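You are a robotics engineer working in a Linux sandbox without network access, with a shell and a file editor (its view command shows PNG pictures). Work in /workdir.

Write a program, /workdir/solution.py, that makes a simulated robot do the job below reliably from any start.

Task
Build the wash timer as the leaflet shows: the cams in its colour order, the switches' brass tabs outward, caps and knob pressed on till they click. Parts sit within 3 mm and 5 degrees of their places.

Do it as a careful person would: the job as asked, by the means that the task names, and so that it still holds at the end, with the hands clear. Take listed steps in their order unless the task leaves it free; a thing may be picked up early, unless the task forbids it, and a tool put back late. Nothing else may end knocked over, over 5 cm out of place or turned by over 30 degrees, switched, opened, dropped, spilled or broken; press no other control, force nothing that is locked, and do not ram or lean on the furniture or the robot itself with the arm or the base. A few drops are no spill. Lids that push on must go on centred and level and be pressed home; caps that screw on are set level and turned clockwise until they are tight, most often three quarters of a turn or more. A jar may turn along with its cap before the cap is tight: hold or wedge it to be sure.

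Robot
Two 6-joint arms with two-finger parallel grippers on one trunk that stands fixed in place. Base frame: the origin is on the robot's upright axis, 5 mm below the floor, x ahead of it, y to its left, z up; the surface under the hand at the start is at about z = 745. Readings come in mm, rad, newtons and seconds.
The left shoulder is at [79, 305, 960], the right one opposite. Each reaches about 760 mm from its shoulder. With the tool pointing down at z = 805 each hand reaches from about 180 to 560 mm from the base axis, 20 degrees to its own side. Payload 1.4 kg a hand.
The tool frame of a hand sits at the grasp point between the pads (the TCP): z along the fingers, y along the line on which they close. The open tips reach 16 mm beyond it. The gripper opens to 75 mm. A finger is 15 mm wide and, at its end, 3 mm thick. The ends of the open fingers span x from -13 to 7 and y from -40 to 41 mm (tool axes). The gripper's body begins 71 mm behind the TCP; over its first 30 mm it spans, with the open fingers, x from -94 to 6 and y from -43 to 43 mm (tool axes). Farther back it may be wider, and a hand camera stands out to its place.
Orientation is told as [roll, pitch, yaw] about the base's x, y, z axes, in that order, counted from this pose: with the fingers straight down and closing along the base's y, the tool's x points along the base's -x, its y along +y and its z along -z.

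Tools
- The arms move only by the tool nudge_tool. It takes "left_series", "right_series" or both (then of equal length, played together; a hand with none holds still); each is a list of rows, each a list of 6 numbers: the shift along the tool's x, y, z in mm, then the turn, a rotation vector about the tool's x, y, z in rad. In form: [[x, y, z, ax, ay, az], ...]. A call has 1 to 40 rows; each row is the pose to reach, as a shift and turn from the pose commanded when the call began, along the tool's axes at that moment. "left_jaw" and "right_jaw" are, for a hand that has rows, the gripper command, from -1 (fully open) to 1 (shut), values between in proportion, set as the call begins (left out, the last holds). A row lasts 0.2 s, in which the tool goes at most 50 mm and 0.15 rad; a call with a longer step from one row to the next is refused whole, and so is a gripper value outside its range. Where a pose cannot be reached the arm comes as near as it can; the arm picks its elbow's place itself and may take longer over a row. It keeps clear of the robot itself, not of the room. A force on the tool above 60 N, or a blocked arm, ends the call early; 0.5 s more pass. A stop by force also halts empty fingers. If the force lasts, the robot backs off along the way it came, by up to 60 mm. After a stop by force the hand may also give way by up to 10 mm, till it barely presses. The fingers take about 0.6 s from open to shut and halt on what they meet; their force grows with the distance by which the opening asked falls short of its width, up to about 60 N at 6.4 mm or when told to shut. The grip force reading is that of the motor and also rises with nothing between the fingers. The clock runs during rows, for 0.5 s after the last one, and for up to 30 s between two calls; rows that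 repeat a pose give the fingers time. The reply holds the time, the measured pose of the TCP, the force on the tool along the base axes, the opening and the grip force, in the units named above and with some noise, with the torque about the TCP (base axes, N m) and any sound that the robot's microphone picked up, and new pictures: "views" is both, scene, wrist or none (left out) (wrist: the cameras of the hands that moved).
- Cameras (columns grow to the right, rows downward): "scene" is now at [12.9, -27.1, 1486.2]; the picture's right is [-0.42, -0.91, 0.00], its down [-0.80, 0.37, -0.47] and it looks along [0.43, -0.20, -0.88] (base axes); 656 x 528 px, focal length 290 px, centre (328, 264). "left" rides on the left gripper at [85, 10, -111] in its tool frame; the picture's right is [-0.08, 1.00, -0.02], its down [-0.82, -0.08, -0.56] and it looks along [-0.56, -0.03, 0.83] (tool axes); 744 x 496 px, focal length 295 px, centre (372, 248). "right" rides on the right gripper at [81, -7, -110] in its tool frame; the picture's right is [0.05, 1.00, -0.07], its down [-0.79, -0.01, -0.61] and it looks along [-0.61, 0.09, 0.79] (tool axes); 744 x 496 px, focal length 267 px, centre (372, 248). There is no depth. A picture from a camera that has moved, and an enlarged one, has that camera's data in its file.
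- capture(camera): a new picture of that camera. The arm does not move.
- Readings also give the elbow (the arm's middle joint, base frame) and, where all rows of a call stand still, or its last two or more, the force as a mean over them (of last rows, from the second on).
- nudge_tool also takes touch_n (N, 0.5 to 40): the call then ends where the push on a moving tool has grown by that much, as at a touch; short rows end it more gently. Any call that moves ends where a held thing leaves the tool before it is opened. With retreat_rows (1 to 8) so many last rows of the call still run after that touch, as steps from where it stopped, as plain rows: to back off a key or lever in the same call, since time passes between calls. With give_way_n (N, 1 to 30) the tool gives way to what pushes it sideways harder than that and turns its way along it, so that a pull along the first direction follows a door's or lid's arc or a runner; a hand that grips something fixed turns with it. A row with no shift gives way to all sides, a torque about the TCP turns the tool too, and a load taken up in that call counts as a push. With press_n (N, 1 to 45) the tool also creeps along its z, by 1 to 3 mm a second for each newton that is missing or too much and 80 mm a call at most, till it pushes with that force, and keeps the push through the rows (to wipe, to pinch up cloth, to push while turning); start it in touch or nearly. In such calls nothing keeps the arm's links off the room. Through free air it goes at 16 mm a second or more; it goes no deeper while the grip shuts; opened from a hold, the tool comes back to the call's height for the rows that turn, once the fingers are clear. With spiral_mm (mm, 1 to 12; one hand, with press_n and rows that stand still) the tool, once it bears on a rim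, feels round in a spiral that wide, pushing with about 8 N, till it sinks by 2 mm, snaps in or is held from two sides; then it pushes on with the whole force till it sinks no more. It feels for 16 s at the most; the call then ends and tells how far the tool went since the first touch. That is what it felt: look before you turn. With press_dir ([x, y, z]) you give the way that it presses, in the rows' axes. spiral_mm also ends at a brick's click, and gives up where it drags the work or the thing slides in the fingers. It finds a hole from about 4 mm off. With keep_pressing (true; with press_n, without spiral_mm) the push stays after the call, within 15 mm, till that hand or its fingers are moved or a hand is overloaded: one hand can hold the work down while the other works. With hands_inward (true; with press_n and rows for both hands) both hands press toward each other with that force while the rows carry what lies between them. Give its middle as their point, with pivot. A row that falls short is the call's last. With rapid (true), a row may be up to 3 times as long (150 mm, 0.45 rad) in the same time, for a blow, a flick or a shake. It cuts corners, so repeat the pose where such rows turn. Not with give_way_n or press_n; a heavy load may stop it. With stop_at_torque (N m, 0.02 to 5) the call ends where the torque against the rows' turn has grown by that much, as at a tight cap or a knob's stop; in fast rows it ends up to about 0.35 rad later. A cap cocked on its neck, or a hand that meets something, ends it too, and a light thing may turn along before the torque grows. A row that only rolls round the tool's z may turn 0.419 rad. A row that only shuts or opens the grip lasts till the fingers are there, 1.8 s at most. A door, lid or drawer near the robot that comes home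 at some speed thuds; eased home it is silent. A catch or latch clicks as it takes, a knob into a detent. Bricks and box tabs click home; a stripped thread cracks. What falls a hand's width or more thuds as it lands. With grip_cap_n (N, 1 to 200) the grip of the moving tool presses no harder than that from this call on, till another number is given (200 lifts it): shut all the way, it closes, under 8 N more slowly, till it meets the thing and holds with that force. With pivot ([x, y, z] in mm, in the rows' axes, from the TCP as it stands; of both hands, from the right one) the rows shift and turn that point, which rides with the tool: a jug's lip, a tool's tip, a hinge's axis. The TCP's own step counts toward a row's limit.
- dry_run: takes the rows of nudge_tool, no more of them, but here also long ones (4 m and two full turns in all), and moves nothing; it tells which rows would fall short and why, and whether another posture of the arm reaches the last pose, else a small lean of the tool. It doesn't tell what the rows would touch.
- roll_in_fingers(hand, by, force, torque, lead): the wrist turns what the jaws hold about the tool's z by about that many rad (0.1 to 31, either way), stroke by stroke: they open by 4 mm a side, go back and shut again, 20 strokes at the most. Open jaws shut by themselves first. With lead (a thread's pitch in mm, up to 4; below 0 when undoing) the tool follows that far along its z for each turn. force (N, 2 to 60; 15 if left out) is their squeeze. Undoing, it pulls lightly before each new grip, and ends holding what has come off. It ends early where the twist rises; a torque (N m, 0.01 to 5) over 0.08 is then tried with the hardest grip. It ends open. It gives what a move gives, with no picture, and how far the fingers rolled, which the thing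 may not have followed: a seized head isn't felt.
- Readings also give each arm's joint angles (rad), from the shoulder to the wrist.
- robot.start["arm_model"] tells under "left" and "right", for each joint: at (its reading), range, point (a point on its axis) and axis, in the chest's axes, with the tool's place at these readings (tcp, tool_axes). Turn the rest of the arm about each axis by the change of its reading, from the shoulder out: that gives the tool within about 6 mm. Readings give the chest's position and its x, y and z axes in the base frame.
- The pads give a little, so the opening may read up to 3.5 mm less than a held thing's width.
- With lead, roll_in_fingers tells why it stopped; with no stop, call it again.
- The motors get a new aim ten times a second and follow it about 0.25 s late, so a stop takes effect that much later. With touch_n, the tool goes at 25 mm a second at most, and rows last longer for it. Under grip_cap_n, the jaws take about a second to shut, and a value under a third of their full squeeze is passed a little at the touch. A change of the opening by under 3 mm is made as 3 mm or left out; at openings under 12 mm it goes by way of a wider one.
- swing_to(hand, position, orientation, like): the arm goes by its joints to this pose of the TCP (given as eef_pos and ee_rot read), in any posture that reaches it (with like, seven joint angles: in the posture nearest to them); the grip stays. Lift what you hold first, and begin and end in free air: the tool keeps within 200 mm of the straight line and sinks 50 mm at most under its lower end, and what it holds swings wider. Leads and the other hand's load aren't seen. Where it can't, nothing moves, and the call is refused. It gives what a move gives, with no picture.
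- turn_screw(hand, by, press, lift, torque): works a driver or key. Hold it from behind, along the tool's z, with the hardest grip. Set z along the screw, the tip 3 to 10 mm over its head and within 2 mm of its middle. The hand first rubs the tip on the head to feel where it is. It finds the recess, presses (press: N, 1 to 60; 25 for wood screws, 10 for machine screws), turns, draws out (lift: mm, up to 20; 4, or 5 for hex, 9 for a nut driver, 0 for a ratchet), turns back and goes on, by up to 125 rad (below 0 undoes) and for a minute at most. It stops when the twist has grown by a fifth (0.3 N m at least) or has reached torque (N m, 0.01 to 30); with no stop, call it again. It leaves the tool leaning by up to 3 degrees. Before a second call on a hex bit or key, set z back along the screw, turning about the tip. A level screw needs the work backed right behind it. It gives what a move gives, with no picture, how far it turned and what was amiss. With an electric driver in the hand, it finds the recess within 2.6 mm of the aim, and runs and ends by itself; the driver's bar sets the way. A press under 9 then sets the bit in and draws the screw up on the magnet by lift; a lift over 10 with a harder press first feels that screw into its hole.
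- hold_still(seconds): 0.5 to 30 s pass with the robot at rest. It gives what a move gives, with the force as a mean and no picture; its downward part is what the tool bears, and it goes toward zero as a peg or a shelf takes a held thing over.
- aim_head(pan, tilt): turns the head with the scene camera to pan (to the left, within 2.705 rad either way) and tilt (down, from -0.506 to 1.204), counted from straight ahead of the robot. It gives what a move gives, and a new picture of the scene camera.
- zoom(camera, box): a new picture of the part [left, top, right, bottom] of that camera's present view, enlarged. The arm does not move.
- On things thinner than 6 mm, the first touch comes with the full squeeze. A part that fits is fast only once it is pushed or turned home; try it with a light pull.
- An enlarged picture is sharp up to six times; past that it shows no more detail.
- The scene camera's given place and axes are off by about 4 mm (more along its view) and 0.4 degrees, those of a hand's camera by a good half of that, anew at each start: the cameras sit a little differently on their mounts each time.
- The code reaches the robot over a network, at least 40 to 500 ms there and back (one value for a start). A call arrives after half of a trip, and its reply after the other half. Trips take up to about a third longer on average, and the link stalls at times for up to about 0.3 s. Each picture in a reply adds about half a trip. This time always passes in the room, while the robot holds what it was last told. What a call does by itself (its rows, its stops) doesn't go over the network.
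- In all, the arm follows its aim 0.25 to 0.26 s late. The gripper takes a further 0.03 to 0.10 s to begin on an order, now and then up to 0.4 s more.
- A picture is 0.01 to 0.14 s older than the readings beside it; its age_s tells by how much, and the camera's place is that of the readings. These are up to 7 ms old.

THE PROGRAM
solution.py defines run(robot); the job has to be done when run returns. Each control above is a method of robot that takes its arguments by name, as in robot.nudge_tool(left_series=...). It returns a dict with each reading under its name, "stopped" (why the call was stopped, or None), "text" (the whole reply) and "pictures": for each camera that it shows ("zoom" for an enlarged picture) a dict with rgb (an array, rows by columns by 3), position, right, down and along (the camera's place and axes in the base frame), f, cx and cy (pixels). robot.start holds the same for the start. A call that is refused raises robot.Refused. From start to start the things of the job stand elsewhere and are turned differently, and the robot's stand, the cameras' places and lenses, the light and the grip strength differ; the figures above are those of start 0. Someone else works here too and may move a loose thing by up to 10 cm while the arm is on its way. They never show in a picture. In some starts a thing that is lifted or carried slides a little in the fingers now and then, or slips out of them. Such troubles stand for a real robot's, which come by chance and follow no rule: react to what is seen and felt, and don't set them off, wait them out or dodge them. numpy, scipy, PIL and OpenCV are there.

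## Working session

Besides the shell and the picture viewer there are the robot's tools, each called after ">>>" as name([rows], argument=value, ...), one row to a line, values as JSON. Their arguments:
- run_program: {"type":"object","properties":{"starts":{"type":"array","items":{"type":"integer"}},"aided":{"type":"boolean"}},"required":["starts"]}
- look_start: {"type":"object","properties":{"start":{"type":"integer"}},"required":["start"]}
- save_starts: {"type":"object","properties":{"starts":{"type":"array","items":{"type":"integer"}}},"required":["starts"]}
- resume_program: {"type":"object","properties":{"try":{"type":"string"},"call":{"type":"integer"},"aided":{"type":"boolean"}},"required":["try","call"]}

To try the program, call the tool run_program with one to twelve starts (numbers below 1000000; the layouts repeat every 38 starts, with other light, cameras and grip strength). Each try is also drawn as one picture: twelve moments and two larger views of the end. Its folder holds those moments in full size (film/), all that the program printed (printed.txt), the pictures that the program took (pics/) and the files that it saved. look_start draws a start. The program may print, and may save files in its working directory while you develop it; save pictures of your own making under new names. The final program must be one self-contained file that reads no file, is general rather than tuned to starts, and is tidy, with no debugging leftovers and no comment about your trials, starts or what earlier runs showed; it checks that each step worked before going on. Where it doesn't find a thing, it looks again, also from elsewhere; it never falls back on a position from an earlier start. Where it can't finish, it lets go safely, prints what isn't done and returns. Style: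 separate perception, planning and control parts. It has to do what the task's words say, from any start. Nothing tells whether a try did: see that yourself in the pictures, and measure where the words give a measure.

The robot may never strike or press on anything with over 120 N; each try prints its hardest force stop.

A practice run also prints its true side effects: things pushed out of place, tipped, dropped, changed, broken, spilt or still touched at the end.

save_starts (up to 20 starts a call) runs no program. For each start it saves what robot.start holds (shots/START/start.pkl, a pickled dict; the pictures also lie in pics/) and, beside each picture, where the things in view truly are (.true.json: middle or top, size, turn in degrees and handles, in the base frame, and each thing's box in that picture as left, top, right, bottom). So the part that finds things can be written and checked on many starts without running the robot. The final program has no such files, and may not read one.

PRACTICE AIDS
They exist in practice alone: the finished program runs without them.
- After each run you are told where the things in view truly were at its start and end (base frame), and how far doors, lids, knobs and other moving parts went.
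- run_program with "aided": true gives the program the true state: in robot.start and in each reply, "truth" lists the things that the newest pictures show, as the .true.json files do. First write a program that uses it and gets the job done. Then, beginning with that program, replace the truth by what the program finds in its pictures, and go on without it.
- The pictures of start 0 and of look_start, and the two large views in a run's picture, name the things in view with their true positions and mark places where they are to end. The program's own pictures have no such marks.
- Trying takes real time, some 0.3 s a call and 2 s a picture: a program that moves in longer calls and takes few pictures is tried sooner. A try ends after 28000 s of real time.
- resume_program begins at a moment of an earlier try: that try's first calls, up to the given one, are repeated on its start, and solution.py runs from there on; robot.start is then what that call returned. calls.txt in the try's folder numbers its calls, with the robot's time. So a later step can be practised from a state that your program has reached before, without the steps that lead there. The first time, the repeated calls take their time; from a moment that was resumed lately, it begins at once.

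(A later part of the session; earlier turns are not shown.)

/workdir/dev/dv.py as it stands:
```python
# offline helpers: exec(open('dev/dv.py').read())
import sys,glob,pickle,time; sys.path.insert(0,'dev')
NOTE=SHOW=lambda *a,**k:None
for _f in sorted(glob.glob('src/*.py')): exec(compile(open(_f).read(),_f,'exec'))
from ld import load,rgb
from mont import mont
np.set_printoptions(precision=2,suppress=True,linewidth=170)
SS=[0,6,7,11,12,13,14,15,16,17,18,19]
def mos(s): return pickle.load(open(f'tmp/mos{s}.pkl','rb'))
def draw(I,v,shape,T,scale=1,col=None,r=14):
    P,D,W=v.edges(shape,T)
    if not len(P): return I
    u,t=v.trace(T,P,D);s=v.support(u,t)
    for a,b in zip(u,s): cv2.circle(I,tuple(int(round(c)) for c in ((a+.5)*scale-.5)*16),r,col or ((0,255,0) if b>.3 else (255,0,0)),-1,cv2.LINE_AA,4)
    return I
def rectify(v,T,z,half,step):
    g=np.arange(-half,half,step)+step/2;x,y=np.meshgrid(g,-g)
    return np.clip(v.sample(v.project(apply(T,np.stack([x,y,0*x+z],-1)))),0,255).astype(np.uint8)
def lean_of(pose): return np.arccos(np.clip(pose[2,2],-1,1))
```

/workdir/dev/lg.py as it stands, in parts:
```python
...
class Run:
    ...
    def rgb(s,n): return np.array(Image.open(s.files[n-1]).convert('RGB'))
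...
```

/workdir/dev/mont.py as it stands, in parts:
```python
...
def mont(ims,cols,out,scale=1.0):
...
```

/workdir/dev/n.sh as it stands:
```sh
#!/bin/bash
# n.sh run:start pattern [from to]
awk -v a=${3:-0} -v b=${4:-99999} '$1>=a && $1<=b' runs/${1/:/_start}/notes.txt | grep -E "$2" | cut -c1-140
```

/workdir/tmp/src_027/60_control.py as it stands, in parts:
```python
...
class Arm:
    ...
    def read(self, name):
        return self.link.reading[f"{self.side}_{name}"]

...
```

>>> run_program(starts=[76,39,78,79,91,93,94,95,81,84,88,97])

```text
start 76: the program ran to its end; ended at 1910 s after 978 calls; force stops 0; side effects: none; picture: runs/027_start76/film.png
truly, at the start (base frame, mm): timer gearbox middle [458.0, -226.0, 807.0], turned 47.0 degrees; ratchet wheel middle [677.0, 88.0, 753.0], turned 178.0 degrees; red cam middle [613.0, 57.0, 753.0], turned 32.0 degrees; switch block middle [403.0, -457.0, 753.0], turned 124.0 degrees; white cam middle [446.0, 233.0, 749.0], turned 111.0 degrees; switch block middle [248.0, -575.0, 749.0], turned -176.0 degrees; blue cam middle [506.0, 147.0, 753.0], turned -30.0 degrees; switch block middle [363.0, -586.0, 753.0], turned -62.0 degrees; yellow cam middle [469.0, -23.0, 753.0], turned -53.0 degrees; switch block middle [502.0, -497.0, 753.0], turned 80.0 degrees; green cam middle [689.0, 169.0, 749.0], turned -102.0 degrees; switch block middle [303.0, -426.0, 749.0], turned 70.0 degrees; orange cam middle [398.0, 42.0, 749.0], turned 108.0 degrees; switch block middle [436.0, -536.0, 753.0], turned 166.0 degrees; pillar middle [493.0, -420.0, 778.0], turned -87.0 degrees; pillar middle [461.0, -432.0, 778.0], turned 164.0 degrees
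truly, at the end (base frame, mm): timer gearbox middle [458.0, -226.0, 807.0], turned 47.0 degrees; ratchet wheel middle [457.0, -227.0, 787.0], turned 47.0 degrees; red cam middle [457.0, -226.0, 795.0], turned 47.0 degrees; white cam middle [458.0, -226.0, 803.0], turned 47.0 degrees; blue cam middle [458.0, -226.0, 811.0], turned 47.0 degrees; yellow cam middle [457.0, -227.0, 819.0], turned 47.0 degrees; green cam middle [457.0, -226.0, 827.0], turned 47.0 degrees; orange cam middle [458.0, -226.0, 835.0], turned 47.0 degrees; switch block middle [492.0, -189.0, 835.0], turned 48.0 degrees; pillar middle [517.0, -162.0, 812.0], turned -56.0 degrees; pillar middle [397.0, -291.0, 812.0], turned -151.0 degrees; bridge plate middle [458.0, -226.0, 845.0], turned -133.0 degrees; programme dial middle [458.0, -226.0, 853.0], turned 47.0 degrees; retaining cap middle [398.0, -291.0, 856.0], turned 68.0 degrees; retaining cap middle [518.0, -162.0, 856.0], turned 166.0 degrees; timer knob middle [458.0, -226.0, 866.0], turned -59.0 degrees
143 trouble what=the red cam is not where it was
The timer is built.
calls [978, 410] wall 3214 cpu 148 sim 1903.2

start 39: the program ran to its end; ended at 2377 s after 1405 calls; force stops 0; side effects: timer tray a is still touched; timer tray a was pushed out of place; picture: runs/027_start39/film.png
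truly, at the start (base frame, mm): timer gearbox middle [401.0, -236.0, 808.0], turned -12.0 degrees; ratchet wheel middle [439.0, -83.0, 754.0], turned -43.0 degrees; red cam middle [445.0, -4.0, 754.0], turned 62.0 degrees; switch block middle [189.0, -617.0, 750.0], turned -23.0 degrees; white cam middle [361.0, -70.0, 754.0], turned -151.0 degrees; switch block middle [305.0, -602.0, 754.0], turned -42.0 degrees; blue cam middle [290.0, 9.0, 750.0], turned 15.0 degrees; switch block middle [309.0, -504.0, 754.0], turned -74.0 degrees; yellow cam middle [567.0, -19.0, 754.0], turned -115.0 degrees; switch block middle [362.0, -545.0, 754.0], turned 33.0 degrees; green cam middle [451.0, 175.0, 750.0], turned -74.0 degrees; switch block middle [204.0, -488.0, 750.0], turned 147.0 degrees; orange cam middle [507.0, 17.0, 754.0], turned 131.0 degrees; switch block middle [376.0, -611.0, 754.0], turned -56.0 degrees; pillar middle [439.0, -485.0, 779.0], turned 171.0 degrees; pillar middle [358.0, -478.0, 779.0], turned -83.0 degrees
truly, at the end (base frame, mm): timer gearbox middle [401.0, -236.0, 808.0], turned -12.0 degrees; ratchet wheel middle [400.0, -236.0, 788.0], turned -13.0 degrees; red cam middle [401.0, -236.0, 796.0], turned -12.0 degrees; white cam middle [400.0, -236.0, 804.0], turned -12.0 degrees; blue cam middle [400.0, -235.0, 812.0], turned -12.0 degrees; switch block middle [449.0, -247.0, 828.0], turned -12.0 degrees; yellow cam middle [401.0, -235.0, 820.0], turned -13.0 degrees; green cam middle [401.0, -236.0, 828.0], turned -12.0 degrees; switch block middle [259.0, 5.0, 750.0], turned -105.0 degrees; orange cam middle [363.0, 323.0, 764.0], turned -16.0 degrees; pillar middle [442.0, -483.0, 779.0], turned 171.0 degrees; pillar middle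 [361.0, -476.0, 779.0], turned -83.0 degrees; bridge plate middle [479.0, -602.0, 754.0], turned 83.0 degrees; programme dial middle [545.0, 166.0, 750.0], turned 1.0 degrees; retaining cap middle [418.0, -540.0, 757.0], turned 150.0 degrees; retaining cap middle [431.0, -615.0, 757.0], turned 111.0 degrees
391 trouble what=the green cam is not where it was
662 trouble what=something is in the way of the fingers
851 trouble what=something is in the way of the fingers
930 trouble what=the switch is not where it was
1010 trouble what=something is in the way of the fingers
1081 trouble what=the switch is not where it was
1156 trouble what=something holds the right arm up
1242 trouble what=something is in the way of the fingers
1321 trouble what=the switch is not where it was
1403 trouble what=something is in the way of the fingers
Stopped: something is in the way of the fingers. Not fitted: switch, orange cam, pillar, pillar, bridge, cap, cap, dial, knob.
calls [1405, 850] wall 5055 cpu 246 sim 2376.6

start 78: the program ran to its end; ended at 1939 s after 1347 calls; force stops 0; side effects: none; picture: runs/027_start78/film.png
truly, at the start (base frame, mm): timer gearbox middle [379.0, -160.0, 799.0], turned -13.0 degrees; ratchet wheel middle [383.0, 107.0, 745.0], turned -29.0 degrees; red cam middle [287.0, 140.0, 741.0], turned -72.0 degrees; switch block middle [288.0, -478.0, 741.0], turned 20.0 degrees; white cam middle [556.0, 152.0, 745.0], turned 166.0 degrees; switch block middle [294.0, -343.0, 741.0], turned 58.0 degrees; blue cam middle [502.0, 330.0, 741.0], turned 36.0 degrees; switch block middle [462.0, -340.0, 745.0], turned -81.0 degrees; yellow cam middle [368.0, 241.0, 745.0], turned -51.0 degrees; switch block middle [396.0, -367.0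, 745.0], turned 4.0 degrees; green cam middle [577.0, 251.0, 745.0], turned 153.0 degrees; switch block middle [447.0, -393.0, 745.0], turned 106.0 degrees; orange cam middle [408.0, 332.0, 741.0], turned 101.0 degrees; switch block middle [424.0, -470.0, 745.0], turned -160.0 degrees; pillar middle [502.0, -317.0, 770.0], turned 50.0 degrees; pillar middle [420.0, -303.0, 770.0], turned 80.0 degrees
truly, at the end (base frame, mm): timer gearbox middle [379.0, -160.0, 799.0], turned -13.0 degrees; ratchet wheel middle [380.0, -160.0, 779.0], turned -13.0 degrees; red cam middle [380.0, -160.0, 787.0], turned -13.0 degrees; blue cam middle [379.0, -160.0, 803.0], turned -13.0 degrees; yellow cam middle [379.0, -160.0, 811.0], turned -13.0 degrees; orange cam middle [380.0, -160.0, 827.0], turned -13.0 degrees; pillar middle [293.0, -140.0, 804.0], turned 164.0 degrees; bridge plate middle [376.0, -160.0, 864.0], turned 168.0 degrees; programme dial middle [454.0, 103.0, 745.0], turned -62.0 degrees; retaining cap middle [388.0, -398.0, 748.0], turned 11.0 degrees; retaining cap middle [341.0, -479.0, 748.0], turned -139.0 degrees; timer knob middle [508.0, -382.0, 750.0], turned 105.0 degrees
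831 trouble what=the bridge is not to be seen on its seat
903 trouble what=the bridge is not to be seen on its seat
974 trouble what=the bridge is not to be seen on its seat
1036 trouble what=the bridge is not in sight
1098 trouble what=the bridge is not in sight
1160 trouble what=the bridge is not in sight
1222 trouble what=the bridge is not in sight
1284 trouble what=the bridge is not in sight
1346 trouble what=the bridge is not in sight
Stopped: the bridge is not in sight. Not fitted: bridge, cap, cap, dial, knob.
calls [1347, 784] wall 2904 cpu 258 sim 1939.0

start 79: the program ran to its end; ended at 1733 s after 1247 calls; force stops 0; side effects: none; picture: runs/027_start79/film.png
truly, at the start (base frame, mm): timer gearbox middle [408.0, -123.0, 796.0], turned 104.0 degrees; ratchet wheel middle [474.0, 49.0, 742.0], turned 96.0 degrees; red cam middle [550.0, 156.0, 742.0], turned -58.0 degrees; switch block middle [386.0, -540.0, 738.0], turned 44.0 degrees; white cam middle [281.0, 143.0, 738.0], turned 59.0 degrees; switch block middle [463.0, -478.0, 742.0], turned -134.0 degrees; blue cam middle [338.0, 297.0, 738.0], turned -51.0 degrees; switch block middle [521.0, -388.0, 742.0], turned 148.0 degrees; yellow cam middle [368.0, 64.0, 742.0], turned 44.0 degrees; switch block middle [367.0, -439.0, 738.0], turned -151.0 degrees; green cam middle [265.0, 275.0, 738.0], turned 114.0 degrees; switch block middle [546.0, -447.0, 742.0], turned 100.0 degrees; orange cam middle [428.0, 136.0, 742.0], turned -153.0 degrees; switch block middle [536.0, -513.0, 742.0], turned -85.0 degrees; pillar middle [551.0, -311.0, 767.0], turned -1.0 degrees; pillar middle [484.0, -311.0, 767.0], turned -40.0 degrees
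truly, at the end (base frame, mm): timer gearbox middle [408.0, -123.0, 796.0], turned 104.0 degrees; ratchet wheel middle [407.0, -123.0, 776.0], turned 104.0 degrees; switch block middle [395.0, -74.0, 784.0], turned 105.0 degrees; white cam middle [408.0, -122.0, 792.0], turned 104.0 degrees; switch block middle [395.0, -74.0, 792.0], turned 104.0 degrees; blue cam middle [407.0, -123.0, 800.0], turned 105.0 degrees; switch block middle [395.0, -74.0, 808.0], turned 104.0 degrees; yellow cam middle [408.0, -123.0, 808.0], turned 104.0 degrees; switch block middle [395.0, -74.0, 800.0], turned 104.0 degrees; green cam middle [408.0, -123.0, 816.0], turned 104.0 degrees; switch block middle [395.0, -74.0, 816.0], turned 104.0 degrees; orange cam middle [408.0, -122.0, 824.0], turned 105.0 degrees; switch block middle [396.0, -74.0, 824.0], turned 104.0 degrees; pillar middle [552.0, -310.0, 767.0], turned -1.0 degrees; pillar middle [386.0, -37.0, 801.0], turned 65.0 degrees; bridge plate middle [646.0, -374.0, 742.0], turned 94.0 degrees
219 trouble what=the red cam is not where it was
723 trouble what=the pillar is not where it was
789 trouble what=the pillar is not where it was
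852 trouble what=the pillar is not in sight
923 trouble what=the fingers missed the pillar
989 trouble what=the pillar is not where it was
1055 trouble what=the pillar is not where it was
1118 trouble what=the pillar is not in sight
1180 trouble what=the pillar is not in sight
1245 trouble what=the pillar is not where it was
Stopped: the pillar is not where it was. Not fitted: pillar, bridge, cap, cap, dial, knob.
calls [1247, 744] wall 2494 cpu 184 sim 1732.5

start 91: the program ran to its end; ended at 1823 s after 1010 calls; force stops 0; side effects: none; picture: runs/027_start91/film.png
truly, at the start (base frame, mm): timer gearbox middle [492.0, 18.0, 798.0], turned -119.0 degrees; ratchet wheel middle [698.0, 349.0, 744.0], turned -81.0 degrees; red cam middle [688.0, 244.0, 744.0], turned 82.0 degrees; switch block middle [440.0, -218.0, 744.0], turned 167.0 degrees; white cam middle [585.0, 211.0, 744.0], turned 44.0 degrees; switch block middle [350.0, -221.0, 740.0], turned -158.0 degrees; blue cam middle [458.0, 471.0, 740.0], turned -123.0 degrees; switch block middle [348.0, -324.0, 740.0], turned 176.0 degrees; yellow cam middle [488.0, 233.0, 744.0], turned 21.0 degrees; switch block middle [585.0, -239.0, 744.0], turned 100.0 degrees; green cam middle [577.0, 293.0, 744.0], turned 50.0 degrees; switch block middle [502.0, -291.0, 744.0], turned 8.0 degrees; orange cam middle [554.0, 461.0, 740.0], turned -152.0 degrees; switch block middle [477.0, -364.0, 744.0], turned 159.0 degrees; pillar middle [548.0, -176.0, 769.0], turned 105.0 degrees; pillar middle [512.0, -180.0, 769.0], turned 38.0 degrees
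truly, at the end (base frame, mm): timer gearbox middle [437.0, 38.0, 798.0], turned -119.0 degrees; ratchet wheel middle [437.0, 38.0, 778.0], turned -118.0 degrees; red cam middle [437.0, 38.0, 786.0], turned -118.0 degrees; switch block middle [412.0, -6.0, 794.0], turned -119.0 degrees; white cam middle [437.0, 38.0, 794.0], turned -118.0 degrees; switch block middle [413.0, -5.0, 786.0], turned -119.0 degrees; blue cam middle [437.0, 38.0, 802.0], turned -118.0 degrees; switch block middle [412.0, -5.0, 802.0], turned -118.0 degrees; yellow cam middle [437.0, 38.0, 810.0], turned -119.0 degrees; switch block middle [412.0, -5.0, 818.0], turned -119.0 degrees; green cam middle [437.0, 38.0, 818.0], turned -118.0 degrees; switch block middle [412.0, -6.0, 810.0], turned -120.0 degrees; orange cam middle [437.0, 38.0, 826.0], turned -118.0 degrees; switch block middle [413.0, -5.0, 826.0], turned -120.0 degrees; pillar middle [394.0, -38.0, 803.0], turned 76.0 degrees; pillar middle [480.0, 115.0, 803.0], turned 5.0 degrees
171 trouble what=the switch is not where it was
The timer is built.
calls [1010, 474] wall 3200 cpu 161 sim 1818.0

start 93: the program ran to its end; ended at 1449 s after 928 calls; force stops 0; side effects: none; picture: runs/027_start93/film.png
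truly, at the start (base frame, mm): timer gearbox middle [502.0, -187.0, 799.0], turned -6.0 degrees; ratchet wheel middle [628.0, 10.0, 745.0], turned 58.0 degrees; red cam middle [641.0, 219.0, 741.0], turned 171.0 degrees; switch block middle [378.0, -583.0, 745.0], turned -108.0 degrees; white cam middle [394.0, 78.0, 741.0], turned -30.0 degrees; switch block middle [352.0, -519.0, 745.0], turned -167.0 degrees; blue cam middle [549.0, 73.0, 745.0], turned -87.0 degrees; switch block middle [412.0, -538.0, 745.0], turned -22.0 degrees; yellow cam middle [655.0, 76.0, 745.0], turned 127.0 degrees; switch block middle [456.0, -470.0, 745.0], turned -33.0 degrees; green cam middle [465.0, -14.0, 745.0], turned -148.0 degrees; switch block middle [481.0, -541.0, 745.0], turned -135.0 degrees; orange cam middle [410.0, 161.0, 741.0], turned 131.0 degrees; switch block middle [445.0, -597.0, 745.0], turned -103.0 degrees; pillar middle [498.0, -427.0, 770.0], turned -15.0 degrees; pillar middle [482.0, -392.0, 770.0], turned 27.0 degrees
truly, at the end (base frame, mm): timer gearbox middle [432.0, -213.0, 799.0], turned -6.0 degrees; ratchet wheel middle [432.0, -213.0, 779.0], turned -6.0 degrees; white cam middle [432.0, -214.0, 795.0], turned -7.0 degrees; blue cam middle [432.0, -213.0, 803.0], turned -6.0 degrees; yellow cam middle [432.0, -213.0, 811.0], turned -7.0 degrees; green cam middle [433.0, -213.0, 819.0], turned -6.0 degrees; orange cam middle [432.0, -213.0, 827.0], turned -6.0 degrees; pillar middle [345.0, -204.0, 804.0], turned 92.0 degrees; bridge plate middle [432.0, -213.0, 837.0], turned 174.0 degrees; programme dial middle [433.0, -213.0, 845.0], turned -7.0 degrees; retaining cap middle [520.0, -223.0, 848.0], turned -26.0 degrees; retaining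 cap middle [345.0, -204.0, 848.0], turned 115.0 degrees; timer knob middle [432.0, -213.0, 859.0], turned -34.0 degrees
81 trouble what=the right arm stopped short: stopped in row 7 (right hand): the held thing left the tool; the 
The timer is built.
calls [928, 398] wall 2520 cpu 134 sim 1447.2

start 94: the program ran to its end; ended at 1485 s after 909 calls; force stops 0; side effects: none; picture: runs/027_start94/film.png
truly, at the start (base frame, mm): timer gearbox middle [453.0, -145.0, 812.0], turned -55.0 degrees; ratchet wheel middle [467.0, 218.0, 758.0], turned -159.0 degrees; red cam middle [257.0, 248.0, 754.0], turned -39.0 degrees; switch block middle [595.0, -463.0, 758.0], turned -13.0 degrees; white cam middle [358.0, 298.0, 754.0], turned -85.0 degrees; switch block middle [367.0, -387.0, 754.0], turned 78.0 degrees; blue cam middle [284.0, 124.0, 754.0], turned -131.0 degrees; switch block middle [457.0, -353.0, 758.0], turned -34.0 degrees; yellow cam middle [465.0, 86.0, 758.0], turned -1.0 degrees; switch block middle [543.0, -367.0, 758.0], turned -68.0 degrees; green cam middle [384.0, 47.0, 758.0], turned -175.0 degrees; switch block middle [524.0, -438.0, 758.0], turned -94.0 degrees; orange cam middle [351.0, 155.0, 758.0], turned -32.0 degrees; switch block middle [528.0, -501.0, 758.0], turned 143.0 degrees; pillar middle [580.0, -318.0, 783.0], turned -71.0 degrees; pillar middle [496.0, -308.0, 783.0], turned 23.0 degrees
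truly, at the end (base frame, mm): timer gearbox middle [453.0, -145.0, 812.0], turned -55.0 degrees; ratchet wheel middle [453.0, -145.0, 792.0], turned -55.0 degrees; red cam middle [453.0, -144.0, 800.0], turned -55.0 degrees; switch block middle [481.0, -186.0, 832.0], turned -55.0 degrees; white cam middle [452.0, -144.0, 808.0], turned -55.0 degrees; switch block middle [482.0, -186.0, 816.0], turned -55.0 degrees; blue cam middle [453.0, -144.0, 816.0], turned -55.0 degrees; switch block middle [482.0, -186.0, 800.0], turned -55.0 degrees; yellow cam middle [453.0, -145.0, 824.0], turned -55.0 degrees; switch block middle [481.0, -186.0, 824.0], turned -55.0 degrees; green cam middle [453.0, -145.0, 832.0], turned -55.0 degrees; switch block middle [481.0, -186.0, 808.0], turned -55.0 degrees; orange cam middle [453.0, -145.0, 840.0], turned -55.0 degrees; switch block middle [482.0, -185.0, 840.0], turned -55.0 degrees; pillar middle [403.0, -72.0, 817.0], turned -96.0 degrees; pillar middle [504.0, -217.0, 817.0], turned 57.0 degrees
The timer is built.
calls [909, 382] wall 2820 cpu 125 sim 1482.3

start 95: the program ran to its end; ended at 1690 s after 932 calls; force stops 0; side effects: none; picture: runs/027_start95/film.png
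truly, at the start (base frame, mm): timer gearbox middle [424.0, -240.0, 807.0], turned 14.0 degrees; ratchet wheel middle [516.0, 22.0, 753.0], turned 76.0 degrees; red cam middle [506.0, 95.0, 753.0], turned -68.0 degrees; switch block middle [228.0, -622.0, 749.0], turned -145.0 degrees; white cam middle [524.0, 177.0, 749.0], turned -117.0 degrees; switch block middle [339.0, -544.0, 753.0], turned -103.0 degrees; blue cam middle [348.0, 122.0, 749.0], turned -173.0 degrees; switch block middle [309.0, -629.0, 753.0], turned -175.0 degrees; yellow cam middle [435.0, -51.0, 753.0], turned 68.0 degrees; switch block middle [234.0, -522.0, 749.0], turned -42.0 degrees; green cam middle [599.0, 61.0, 753.0], turned 154.0 degrees; switch block middle [408.0, -503.0, 753.0], turned -118.0 degrees; orange cam middle [592.0, -10.0, 753.0], turned 109.0 degrees; switch block middle [396.0, -610.0, 753.0], turned -56.0 degrees; pillar middle [453.0, -437.0, 778.0], turned 157.0 degrees; pillar middle [419.0, -429.0, 778.0], turned 39.0 degrees
truly, at the end (base frame, mm): timer gearbox middle [424.0, -240.0, 807.0], turned 14.0 degrees; ratchet wheel middle [423.0, -240.0, 787.0], turned 14.0 degrees; red cam middle [423.0, -240.0, 795.0], turned 14.0 degrees; blue cam middle [424.0, -240.0, 811.0], turned 14.0 degrees; yellow cam middle [423.0, -240.0, 819.0], turned 14.0 degrees; orange cam middle [423.0, -240.0, 835.0], turned 13.0 degrees; pillar middle [339.0, -262.0, 812.0], turned -144.0 degrees; bridge plate middle [424.0, -240.0, 845.0], turned -166.0 degrees; programme dial middle [424.0, -240.0, 853.0], turned 14.0 degrees; retaining cap middle [509.0, -219.0, 856.0], turned 134.0 degrees; retaining cap middle [338.0, -261.0, 856.0], turned 128.0 degrees; timer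 knob middle [424.0, -240.0, 866.0], turned 81.0 degrees
301 trouble what=the blue cam is not where it was
The timer is built.
calls [932, 407] wall 2982 cpu 129 sim 1683.4

start 81: the program ran to its end; ended at 1974 s after 1152 calls; force stops 0; side effects: none; picture: runs/027_start81/film.png
truly, at the start (base frame, mm): timer gearbox middle [538.0, -38.0, 804.0], turned -77.0 degrees; ratchet wheel middle [398.0, 250.0, 750.0], turned -55.0 degrees; red cam middle [306.0, 230.0, 746.0], turned -32.0 degrees; switch block middle [506.0, -300.0, 750.0], turned 108.0 degrees; white cam middle [395.0, 376.0, 746.0], turned -147.0 degrees; switch block middle [545.0, -359.0, 750.0], turned -29.0 degrees; blue cam middle [544.0, 327.0, 750.0], turned -9.0 degrees; switch block middle [442.0, -416.0, 746.0], turned 177.0 degrees; yellow cam middle [406.0, 154.0, 750.0], turned -174.0 degrees; switch block middle [433.0, -336.0, 746.0], turned 159.0 degrees; green cam middle [476.0, 235.0, 750.0], turned 124.0 degrees; switch block middle [682.0, -368.0, 750.0], turned -177.0 degrees; orange cam middle [473.0, 150.0, 750.0], turned 37.0 degrees; switch block middle [579.0, -281.0, 750.0], turned 163.0 degrees; pillar middle [626.0, -238.0, 775.0], turned -50.0 degrees; pillar middle [577.0, -225.0, 775.0], turned -111.0 degrees
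truly, at the end (base frame, mm): timer gearbox middle [459.0, -64.0, 804.0], turned -77.0 degrees; ratchet wheel middle [459.0, -64.0, 784.0], turned -77.0 degrees; red cam middle [459.0, -64.0, 792.0], turned -77.0 degrees; switch block middle [471.0, -113.0, 832.0], turned -77.0 degrees; white cam middle [459.0, -64.0, 800.0], turned -77.0 degrees; switch block middle [470.0, -113.0, 808.0], turned -77.0 degrees; blue cam middle [459.0, -64.0, 808.0], turned -77.0 degrees; switch block middle [471.0, -112.0, 800.0], turned -77.0 degrees; yellow cam middle [459.0, -64.0, 816.0], turned -77.0 degrees; switch block middle [470.0, -112.0, 792.0], turned -77.0 degrees; green cam middle [459.0, -64.0, 824.0], turned -77.0 degrees; switch block middle [471.0, -113.0, 824.0], turned -77.0 degrees; orange cam middle [458.0, -64.0, 832.0], turned -77.0 degrees; switch block middle [470.0, -113.0, 816.0], turned -77.0 degrees; pillar middle [439.0, 22.0, 809.0], turned -82.0 degrees; pillar middle [478.0, -149.0, 809.0], turned -100.0 degrees
492 trouble what=the switch is not where it was
1061 trouble what=something is in the way of the fingers
The timer is built.
calls [1152, 491] wall 3472 cpu 173 sim 1970.6

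start 84: the program ran to its end; ended at 1890 s after 1088 calls; force stops 0; side effects: none; picture: runs/027_start84/film.png
truly, at the start (base frame, mm): timer gearbox middle [555.0, -96.0, 807.0], turned -18.0 degrees; ratchet wheel middle [569.0, 125.0, 753.0], turned 106.0 degrees; red cam middle [590.0, 270.0, 753.0], turned -87.0 degrees; switch block middle [481.0, -361.0, 753.0], turned -141.0 degrees; white cam middle [477.0, 127.0, 753.0], turned 50.0 degrees; switch block middle [471.0, -480.0, 753.0], turned -172.0 degrees; blue cam middle [488.0, 295.0, 753.0], turned -163.0 degrees; switch block middle [395.0, -340.0, 749.0], turned 71.0 degrees; yellow cam middle [566.0, 192.0, 753.0], turned -161.0 degrees; switch block middle [546.0, -356.0, 753.0], turned -116.0 degrees; green cam middle [667.0, 280.0, 753.0], turned -9.0 degrees; switch block middle [543.0, -426.0, 753.0], turned -150.0 degrees; orange cam middle [556.0, 362.0, 749.0], turned -87.0 degrees; switch block middle [390.0, -471.0, 749.0], turned -65.0 degrees; pillar middle [521.0, -309.0, 778.0], turned -41.0 degrees; bridge plate middle [666.0, -378.0, 753.0], turned 95.0 degrees
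truly, at the end (base frame, mm): timer gearbox middle [468.0, -95.0, 807.0], turned -64.0 degrees; ratchet wheel middle [468.0, -95.0, 787.0], turned -64.0 degrees; red cam middle [468.0, -95.0, 795.0], turned -63.0 degrees; white cam middle [468.0, -95.0, 803.0], turned -64.0 degrees; switch block middle [490.0, -140.0, 835.0], turned -64.0 degrees; blue cam middle [468.0, -95.0, 811.0], turned -64.0 degrees; green cam middle [468.0, -95.0, 827.0], turned -64.0 degrees; orange cam middle [468.0, -95.0, 835.0], turned -63.0 degrees; switch block middle [489.0, -140.0, 795.0], turned -64.0 degrees; pillar middle [430.0, -15.0, 812.0], turned 163.0 degrees; pillar middle [506.0, -175.0, 812.0], turned -14.0 degrees; bridge plate middle [467.0, -95.0, 845.0], turned 116.0 degrees; programme dial middle [468.0, -95.0, 853.0], turned -64.0 degrees; retaining cap middle [430.0, -16.0, 856.0], turned -149.0 degrees; retaining cap middle [506.0, -174.0, 856.0], turned -38.0 degrees; timer knob middle [468.0, -95.0, 866.0], turned -157.0 degrees
106 trouble what=something is in the way of the fingers
The timer is built.
calls [1088, 460] wall 3204 cpu 183 sim 1886.8

start 88: the program ran to its end; ended at 1995 s after 1056 calls; force stops 0; side effects: none; picture: runs/027_start88/film.png
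truly, at the start (base frame, mm): timer gearbox middle [479.0, 179.0, 801.0], turned 133.0 degrees; ratchet wheel middle [528.0, 328.0, 747.0], turned -94.0 degrees; red cam middle [683.0, 476.0, 747.0], turned 124.0 degrees; switch block middle [380.0, -51.0, 747.0], turned -82.0 degrees; white cam middle [634.0, 391.0, 747.0], turned 177.0 degrees; switch block middle [376.0, -129.0, 747.0], turned -44.0 degrees; blue cam middle [400.0, 438.0, 743.0], turned -11.0 degrees; switch block middle [370.0, -219.0, 747.0], turned 76.0 degrees; yellow cam middle [462.0, 374.0, 747.0], turned -69.0 degrees; switch block middle [458.0, -98.0, 747.0], turned 120.0 degrees; switch block middle [423.0, -169.0, 747.0], turned -60.0 degrees; orange cam middle [514.0, 465.0, 747.0], turned 99.0 degrees; switch block middle [493.0, -165.0, 747.0], turned 157.0 degrees; pillar middle [484.0, -46.0, 772.0], turned -133.0 degrees; pillar middle [459.0, -24.0, 772.0], turned 100.0 degrees; bridge plate middle [548.0, -157.0, 747.0], turned 82.0 degrees
truly, at the end (base frame, mm): timer gearbox middle [478.0, 179.0, 801.0], turned 133.0 degrees; ratchet wheel middle [478.0, 178.0, 781.0], turned 133.0 degrees; switch block middle [444.0, 215.0, 797.0], turned 133.0 degrees; white cam middle [479.0, 178.0, 797.0], turned 133.0 degrees; switch block middle [445.0, 216.0, 813.0], turned 132.0 degrees; blue cam middle [479.0, 179.0, 805.0], turned 133.0 degrees; switch block middle [444.0, 215.0, 829.0], turned 133.0 degrees; yellow cam middle [479.0, 178.0, 813.0], turned 133.0 degrees; switch block middle [445.0, 215.0, 805.0], turned 133.0 degrees; switch block middle [445.0, 216.0, 821.0], turned 133.0 degrees; orange cam middle [478.0, 178.0, 829.0], turned 133.0 degrees; switch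 block middle [444.0, 215.0, 789.0], turned 133.0 degrees; pillar middle [539.0, 114.0, 806.0], turned -105.0 degrees; pillar middle [419.0, 243.0, 806.0], turned 79.0 degrees; bridge plate middle [478.0, 179.0, 839.0], turned 133.0 degrees; programme dial middle [479.0, 179.0, 847.0], turned 133.0 degrees
225 trouble what=something is in the way of the fingers
The timer is built.
calls [1056, 431] wall 3332 cpu 154 sim 1989.0

start 97: the program ran to its end; ended at 488 s after 325 calls; force stops 0; side effects: none; picture: runs/027_start97/film.png
truly, at the start (base frame, mm): timer gearbox middle [306.0, -249.0, 803.0], turned -16.0 degrees; ratchet wheel middle [516.0, 46.0, 749.0], turned -127.0 degrees; red cam middle [384.0, -72.0, 749.0], turned 167.0 degrees; switch block middle [233.0, -449.0, 749.0], turned 6.0 degrees; white cam middle [247.0, 66.0, 745.0], turned -162.0 degrees; switch block middle [255.0, -521.0, 749.0], turned -5.0 degrees; blue cam middle [257.0, 145.0, 745.0], turned 58.0 degrees; switch block middle [137.0, -450.0, 745.0], turned -27.0 degrees; yellow cam middle [324.0, -50.0, 749.0], turned 135.0 degrees; switch block middle [302.0, -472.0, 749.0], turned -36.0 degrees; green cam middle [513.0, -29.0, 749.0], turned 119.0 degrees; switch block middle [305.0, -532.0, 749.0], turned 172.0 degrees; orange cam middle [554.0, 175.0, 745.0], turned -117.0 degrees; switch block middle [261.0, -602.0, 749.0], turned -23.0 degrees; pillar middle [344.0, -402.0, 774.0], turned -49.0 degrees; pillar middle [315.0, -400.0, 774.0], turned 83.0 degrees
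truly, at the end (base frame, mm): timer gearbox middle [306.0, -249.0, 803.0], turned -16.0 degrees; ratchet wheel middle [516.0, 46.0, 749.0], turned -127.0 degrees; red cam middle [384.0, -72.0, 749.0], turned 167.0 degrees; switch block middle [233.0, -449.0, 749.0], turned 6.0 degrees; white cam middle [247.0, 66.0, 745.0], turned -162.0 degrees; switch block middle [255.0, -521.0, 749.0], turned -5.0 degrees; blue cam middle [257.0, 145.0, 745.0], turned 58.0 degrees; yellow cam middle [324.0, -50.0, 749.0], turned 135.0 degrees; switch block middle [302.0, -472.0, 749.0], turned -36.0 degrees; green cam middle [513.0, -29.0, 749.0], turned 119.0 degrees; switch block middle [305.0, -532.0, 749.0], turned 172.0 degrees; orange cam middle [554.0, 175.0, 745.0], turned -117.0 degrees; switch block middle [261.0, -602.0, 749.0], turned -23.0 degrees; pillar middle [344.0, -402.0, 774.0], turned -49.0 degrees; pillar middle [315.0, -400.0, 774.0], turned 83.0 degrees; bridge plate middle [411.0, -522.0, 749.0], turned 70.0 degrees
Stopped: the left hand cannot tell where it is. Not fitted: ratchet wheel, switch, red cam, switch, white cam, switch, blue cam, switch, yellow cam, switch, green cam, switch, orange cam, pillar, pillar, bridge, cap, cap, dial, knob.
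calls [325, 258] wall 651 cpu 101 sim 488.0
```

```bash
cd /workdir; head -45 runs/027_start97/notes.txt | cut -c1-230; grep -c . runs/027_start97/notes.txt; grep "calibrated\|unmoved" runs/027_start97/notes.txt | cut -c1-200
```

```text
17 leaflet score=0.82 colours=['red', 'white', 'blue', 'yellow', 'green', 'orange']
17 survey g=0.91 n=19 of=20 trays=[319.7 -514.0 -13.3 429.4 16.3 -12.3] low=[(0.58, 'switch')]
33 survey g=0.91 n=19 of=20 trays=[319.7 -514.0 -13.3 429.4 16.3 -12.3] low=[(0.58, 'switch')]
47 survey g=0.91 n=19 of=20 trays=[319.7 -514.0 -13.3 429.4 16.3 -12.3] low=[(0.58, 'switch')]
50   (own pic 43 score 0.83)
52   (own pic 44 score 0.84)
54   (own pic 45 score 0.86)
56   (own pic 46 score 0.87)
58   (own pic 47 score 0.86)
60   (own pic 48 score 0.90)
62   (own pic 49 score 0.86)
64   (own pic 50 score 0.85)
66   (own pic 51 score 0.89)
68   (own pic 52 score 0.91)
68 calibrated worst=[1.32 0.61 1.29 1.45 0.80 2.18 0.25 1.62 1.99 1.24] zeros=[0.07 -0.13 0.04 1.30 0.07 -5.06] mount=[-1.37 1.37 -4.17]
72 unmoved score=0.92 d=[-0.45 -3.18 0.15 -0.00 -0.01 0.00]
85 survey g=0.91 n=18 of=20 trays=[319.7 -514.0 -13.3 429.4 16.3 -12.3] low=[(0.78, 'ratchet wheel')]
101 survey g=0.91 n=18 of=20 trays=[319.7 -514.0 -13.3 429.4 16.3 -12.3] low=[(0.78, 'ratchet wheel')]
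115 survey g=0.90 n=18 of=20 trays=[319.7 -514.0 -13.3 429.4 16.3 -12.3] low=[(0.78, 'ratchet wheel')]
119   (own pic 97 score 0.87)
121   (own pic 98 score 0.89)
123   (own pic 99 score 0.84)
125   (own pic 100 score 0.86)
127   (own pic 101 score 0.87)
129   (own pic 102 score 0.86)
131   (own pic 103 score 0.86)
133   (own pic 104 score 0.89)
135   (own pic 105 score 0.86)
137   (own pic 106 score 0.92)
137 calibrated worst=[2.50 0.83 1.25 1.04 2.70 0.60 1.11 1.78 0.69 1.57] zeros=[0.09 -0.23 0.34 1.34 -0.01 -4.95] mount=[-1.21 1.51 -3.61]
141 unmoved score=0.92 d=[-0.46 -3.10 0.14 -0.00 -0.01 -0.00]
154 survey g=0.91 n=19 of=20 trays=[319.7 -514.0 -13.3 429.4 16.3 -12.3] low=[(0.55, 'switch')]
170 survey g=0.91 n=19 of=20 trays=[319.7 -514.0 -13.3 429.4 16.3 -12.3] low=[(0.55, 'switch')]
184 survey g=0.91 n=19 of=20 trays=[319.7 -514.0 -13.3 429.4 16.3 -12.3] low=[(0.55, 'switch')]
188   (own pic 151 score 0.88)
190   (own pic 152 score 0.89)
192   (own pic 153 score 0.85)
194   (own pic 154 score 0.87)
196   (own pic 155 score 0.85)
198   (own pic 156 score 0.85)
200   (own pic 157 score 0.86)
202   (own pic 158 score 0.88)
204   (own pic 159 score 0.89)
206   (own pic 160 score 0.92)
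206 calibrated worst=[1.96 1.16 0.88 0.84 1.34 0.70 1.20 1.54 1.84 0.89] zeros=[0.02 -0.14 0.20 1.16 -0.05 -5.02] mount=[-1.44 1.20 -4.55]
64
68 calibrated worst=[1.32 0.61 1.29 1.45 0.80 2.18 0.25 1.62 1.99 1.24] zeros=[0.07 -0.13 0.04 1.30 0.07 -5.06] mount=[-1.37 1.37 -4.17]
72 unmoved score=0.92 d=[-0.45 -3.18 0.15 -0.00 -0.01 0.00]
137 calibrated worst=[2.50 0.83 1.25 1.04 2.70 0.60 1.11 1.78 0.69 1.57] zeros=[0.09 -0.23 0.34 1.34 -0.01 -4.95] mount=[-1.21 1.51 -3.61]
141 unmoved score=0.92 d=[-0.46 -3.10 0.14 -0.00 -0.01 -0.00]
206 calibrated worst=[1.96 1.16 0.88 0.84 1.34 0.70 1.20 1.54 1.84 0.89] zeros=[0.02 -0.14 0.20 1.16 -0.05 -5.02] mount=[-1.44 1.20 -4.55]
210 unmoved score=0.93 d=[-0.36 -3.25 0.06 -0.00 -0.01 -0.00]
275 calibrated worst=[1.70 1.28 1.24 0.47 1.97 0.62 0.94 2.80 0.38 0.84] zeros=[0.03 -0.09 0.22 1.23 -0.06 -4.97] mount=[-1.32 1.35 -4.31]
279 unmoved score=0.92 d=[-0.43 -3.06 0.13 -0.00 -0.01 -0.00]
```

```bash
cd /workdir && dev/n.sh 027:79 "move |trouble|survey|lying|seen" 0 60 | cut -c1-170 | head -5;  dev/n.sh 027:79 "move |trouble|survey|lying|seen|search at" 215 300 | cut -c1-170 | head -16; dev/n.sh 027:79 "move |trouble|survey|lying|seen|search at" 690 800 | cut -c1-190 | head -24; echo; dev/n.sh 027:78 "." 800 832 | cut -c1-170 | tail -28
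```

```text
17 survey g=0.93 n=19 of=20 trays=[548.4 -402.7 14.0 448.2 145.3 8.98] low=[(0.7, 'ratchet wheel')]
33 survey g=0.94 n=19 of=20 trays=[548.4 -402.7 14.0 448.2 145.3 8.98] low=[(0.7, 'ratchet wheel')]
47 survey g=0.92 n=19 of=20 trays=[548.4 -402.7 14.0 448.2 145.3 8.98] low=[(0.7, 'ratchet wheel')]
215 move kind=red cam side=left cost=2.49 tilt=18.00 stop=True
217   (lying pic 117 score 0.99)
217 seen d=[1.14 -2.90 0.64 0.01 0.14 -0.01]
219   (lying pic 118 score 0.33)
219 trouble what=the red cam is not where it was
235 survey g=0.93 n=17 of=18 trays=[548.4 -402.7 14.0 449.2 145.1 8.98] low=[(0.84, 'switch')]
252 survey g=0.94 n=17 of=18 trays=[548.4 -402.7 14.0 449.2 145.1 8.98] low=[(0.84, 'switch')]
266 survey g=0.92 n=17 of=18 trays=[548.4 -402.7 14.0 449.2 145.1 8.98] low=[(0.84, 'switch')]
269 search at=[143.0 -528.2] missing=['pillar'] low=[(0.84, 'switch', [364.0, -434.0, 737.0]), (0.9, 'switch', [462.0, -475.0, 741.0])]
271 search at=[260.0 -346.5] missing=['pillar'] low=[(0.56, 'pillar', [288.0, -438.0, 737.0]), (0.84, 'switch', [364.0, -434.0, 737.0])]
273 search at=[260.0 -133.5] missing=['pillar'] low=[(0.56, 'pillar', [288.0, -438.0, 737.0]), (0.84, 'switch', [364.0, -434.0, 737.0])]
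275 search at=[367.3 -557.8] missing=['pillar'] low=[(0.56, 'pillar', [288.0, -438.0, 737.0]), (0.84, 'switch', [364.0, -434.0, 737.0])]
278 search at=[143.0 528.2] missing=['pillar'] low=[(0.56, 'pillar', [288.0, -438.0, 737.0]), (0.84, 'switch', [364.0, -434.0, 737.0])]
280 search at=[260.0 346.5] missing=['pillar'] low=[(0.56, 'pillar', [288.0, -438.0, 737.0]), (0.84, 'switch', [364.0, -434.0, 737.0])]
282 search at=[260.0 133.5] missing=['pillar'] low=[(0.56, 'pillar', [288.0, -438.0, 737.0]), (0.84, 'switch', [364.0, -434.0, 737.0])]
282 move kind=red cam side=left cost=2.49 tilt=18.00 stop=True
695 move kind=pillar side=right cost=0.02 tilt=10.00 stop=False
698   (lying pic 335 score 0.97)
698 seen d=[-1.31 -1.07 0.31 -0.12 -0.07 -1.51]
700   (lying pic 336 score 0.96)
700 seen2 d=[0.78 0.20 0.19 0.06 -0.10 -0.42] miss=[-0.79 -0.03 -0.85 0.01 0.25 -0.70]
720 move kind=pillar side=right cost=0.02 tilt=10.00 stop=False
723   (lying pic 346 score 0.21)
723 trouble what=the pillar is not where it was
739 survey g=0.91 n=5 of=6 trays=[550.6 -402.6 15.0 455.4 146.1 8.98] low=[(0.91, 'knob')]
756 survey g=0.90 n=5 of=6 trays=[550.6 -402.6 15.0 455.4 146.1 8.98] low=[(0.91, 'knob')]
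770 survey g=0.89 n=5 of=6 trays=[550.6 -402.6 15.0 455.4 146.1 8.98] low=[(0.91, 'knob')]
773 search at=[143.0 -528.2] missing=['pillar'] low=[(0.56, 'pillar', [12.0, -580.0, 737.0]), (0.91, 'knob', [457.0, -383.0, 741.0])]
775 search at=[260.0 -346.5] missing=['pillar'] low=[(0.6, 'pillar', [288.0, -438.0, 737.0]), (0.91, 'knob', [457.0, -383.0, 741.0])]
777 search at=[260.0 -133.5] missing=['pillar'] low=[(0.6, 'pillar', [288.0, -438.0, 737.0]), (0.91, 'knob', [457.0, -383.0, 741.0])]
779 search at=[367.3 -557.8] missing=['pillar'] low=[(0.6, 'pillar', [288.0, -438.0, 737.0]), (0.91, 'knob', [457.0, -383.0, 741.0])]
782 search at=[143.0 528.2] missing=['pillar'] low=[(0.6, 'pillar', [288.0, -438.0, 737.0]), (0.91, 'knob', [457.0, -383.0, 741.0])]
784 search at=[260.0 346.5] missing=['pillar'] low=[(0.6, 'pillar', [288.0, -438.0, 737.0]), (0.91, 'knob', [457.0, -383.0, 741.0])]
786 search at=[260.0 133.5] missing=['pillar'] low=[(0.6, 'pillar', [288.0, -438.0, 737.0]), (0.91, 'knob', [457.0, -383.0, 741.0])]
787 move kind=pillar side=right cost=0.02 tilt=10.00 stop=False
789   (lying pic 396 score 0.26)
789 trouble what=the pillar is not where it was

800 seen d=[0.39 -2.80 -2.23 -0.75 0.05 -0.05]
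802   (lying pic 366 score 0.96)
802 seen2 d=[0.46 0.93 1.32 0.05 0.04 -0.17] miss=[1.09 0.32 0.80 -0.07 -0.18 -0.24]
803 down miss=[-1.70 0.95 -1.98 -0.02 0.29 0.17]
806   (held pic 367 score 0.88)
806 taken w=33.80 d=[1.06 0.25 0.95 0.14 -0.13 -0.13]
809   (held pic 368 score 0.88)
810   (gearbox pic 369 score 0.96)
810 gearbox d=[-2.21 3.71 0.86 0.01 0.02 -0.06]
812   (gearbox pic 370 score 0.97)
812 aim miss=[3.24 1.14 -4.66 0.45 -0.42 0.43] left=[4.41 1.67 0.07 0.44] trim=[-1.07 -0.02 -0.43]
814   (gearbox pic 371 score 0.98)
814 aim miss=[-2.31 -1.22 -4.42 0.10 0.55 0.22] left=[-1.23 -0.73 -0.05 0.22] trim=[0.29 0.01 -0.23]
816   (gearbox pic 372 score 0.98)
816 aim miss=[-1.71 -0.74 -4.38 0.08 0.63 0.02] left=[-0.64 -0.25 -0.02 0.03] trim=[0.15 -0.01 -0.03]
817 tap depth=5 at=[-1.81 1.40 -2.27]
818 tap depth=9 at=[-0.39 0.00 -2.91]
819   (held pic 373 score 0.86)
820   (gearbox pic 374 score 0.97)
820 tapped kind=bridge at=[-0.02 0.15 -2.65 -0.83 0.25 0.01] az=[-0.99 0.00]
821 lowered at=[0.49 0.29 24.8 0.71 -0.55 0.72]
824   (gearbox pic 375 score 0.77)
826   (seated pic 377 score 0.51)
826 seated kind=bridge score=0.51 at=[-0.08 0.15 20.3 -0.10 -0.01 0.75]
829   (gearbox pic 378 score 0.80)
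831   (seated pic 380 score 0.56)
831 seated kind=bridge score=0.56 at=[-0.15 -0.09 22.5 0.05 -0.08 0.49]
831 trouble what=the bridge is not to be seen on its seat
```

```bash
cd /workdir && dev/n.sh 027:78 "seated|lowered|tapped" 690 800 | cut -c1-170 | grep -v "pic"; cat > tmp/x3.py <<'EOF'
exec(open('dev/lg.py').read())
R=Run('027:78')
ims=[]
for n in (368,372,373,374,377,380):
    ims.append(cv2.resize(R.rgb(n),(744,496)))
mont(ims,2,'tmp/m.png',1)
EOF
python3 tmp/x3.py
```

```text
(no output)
```

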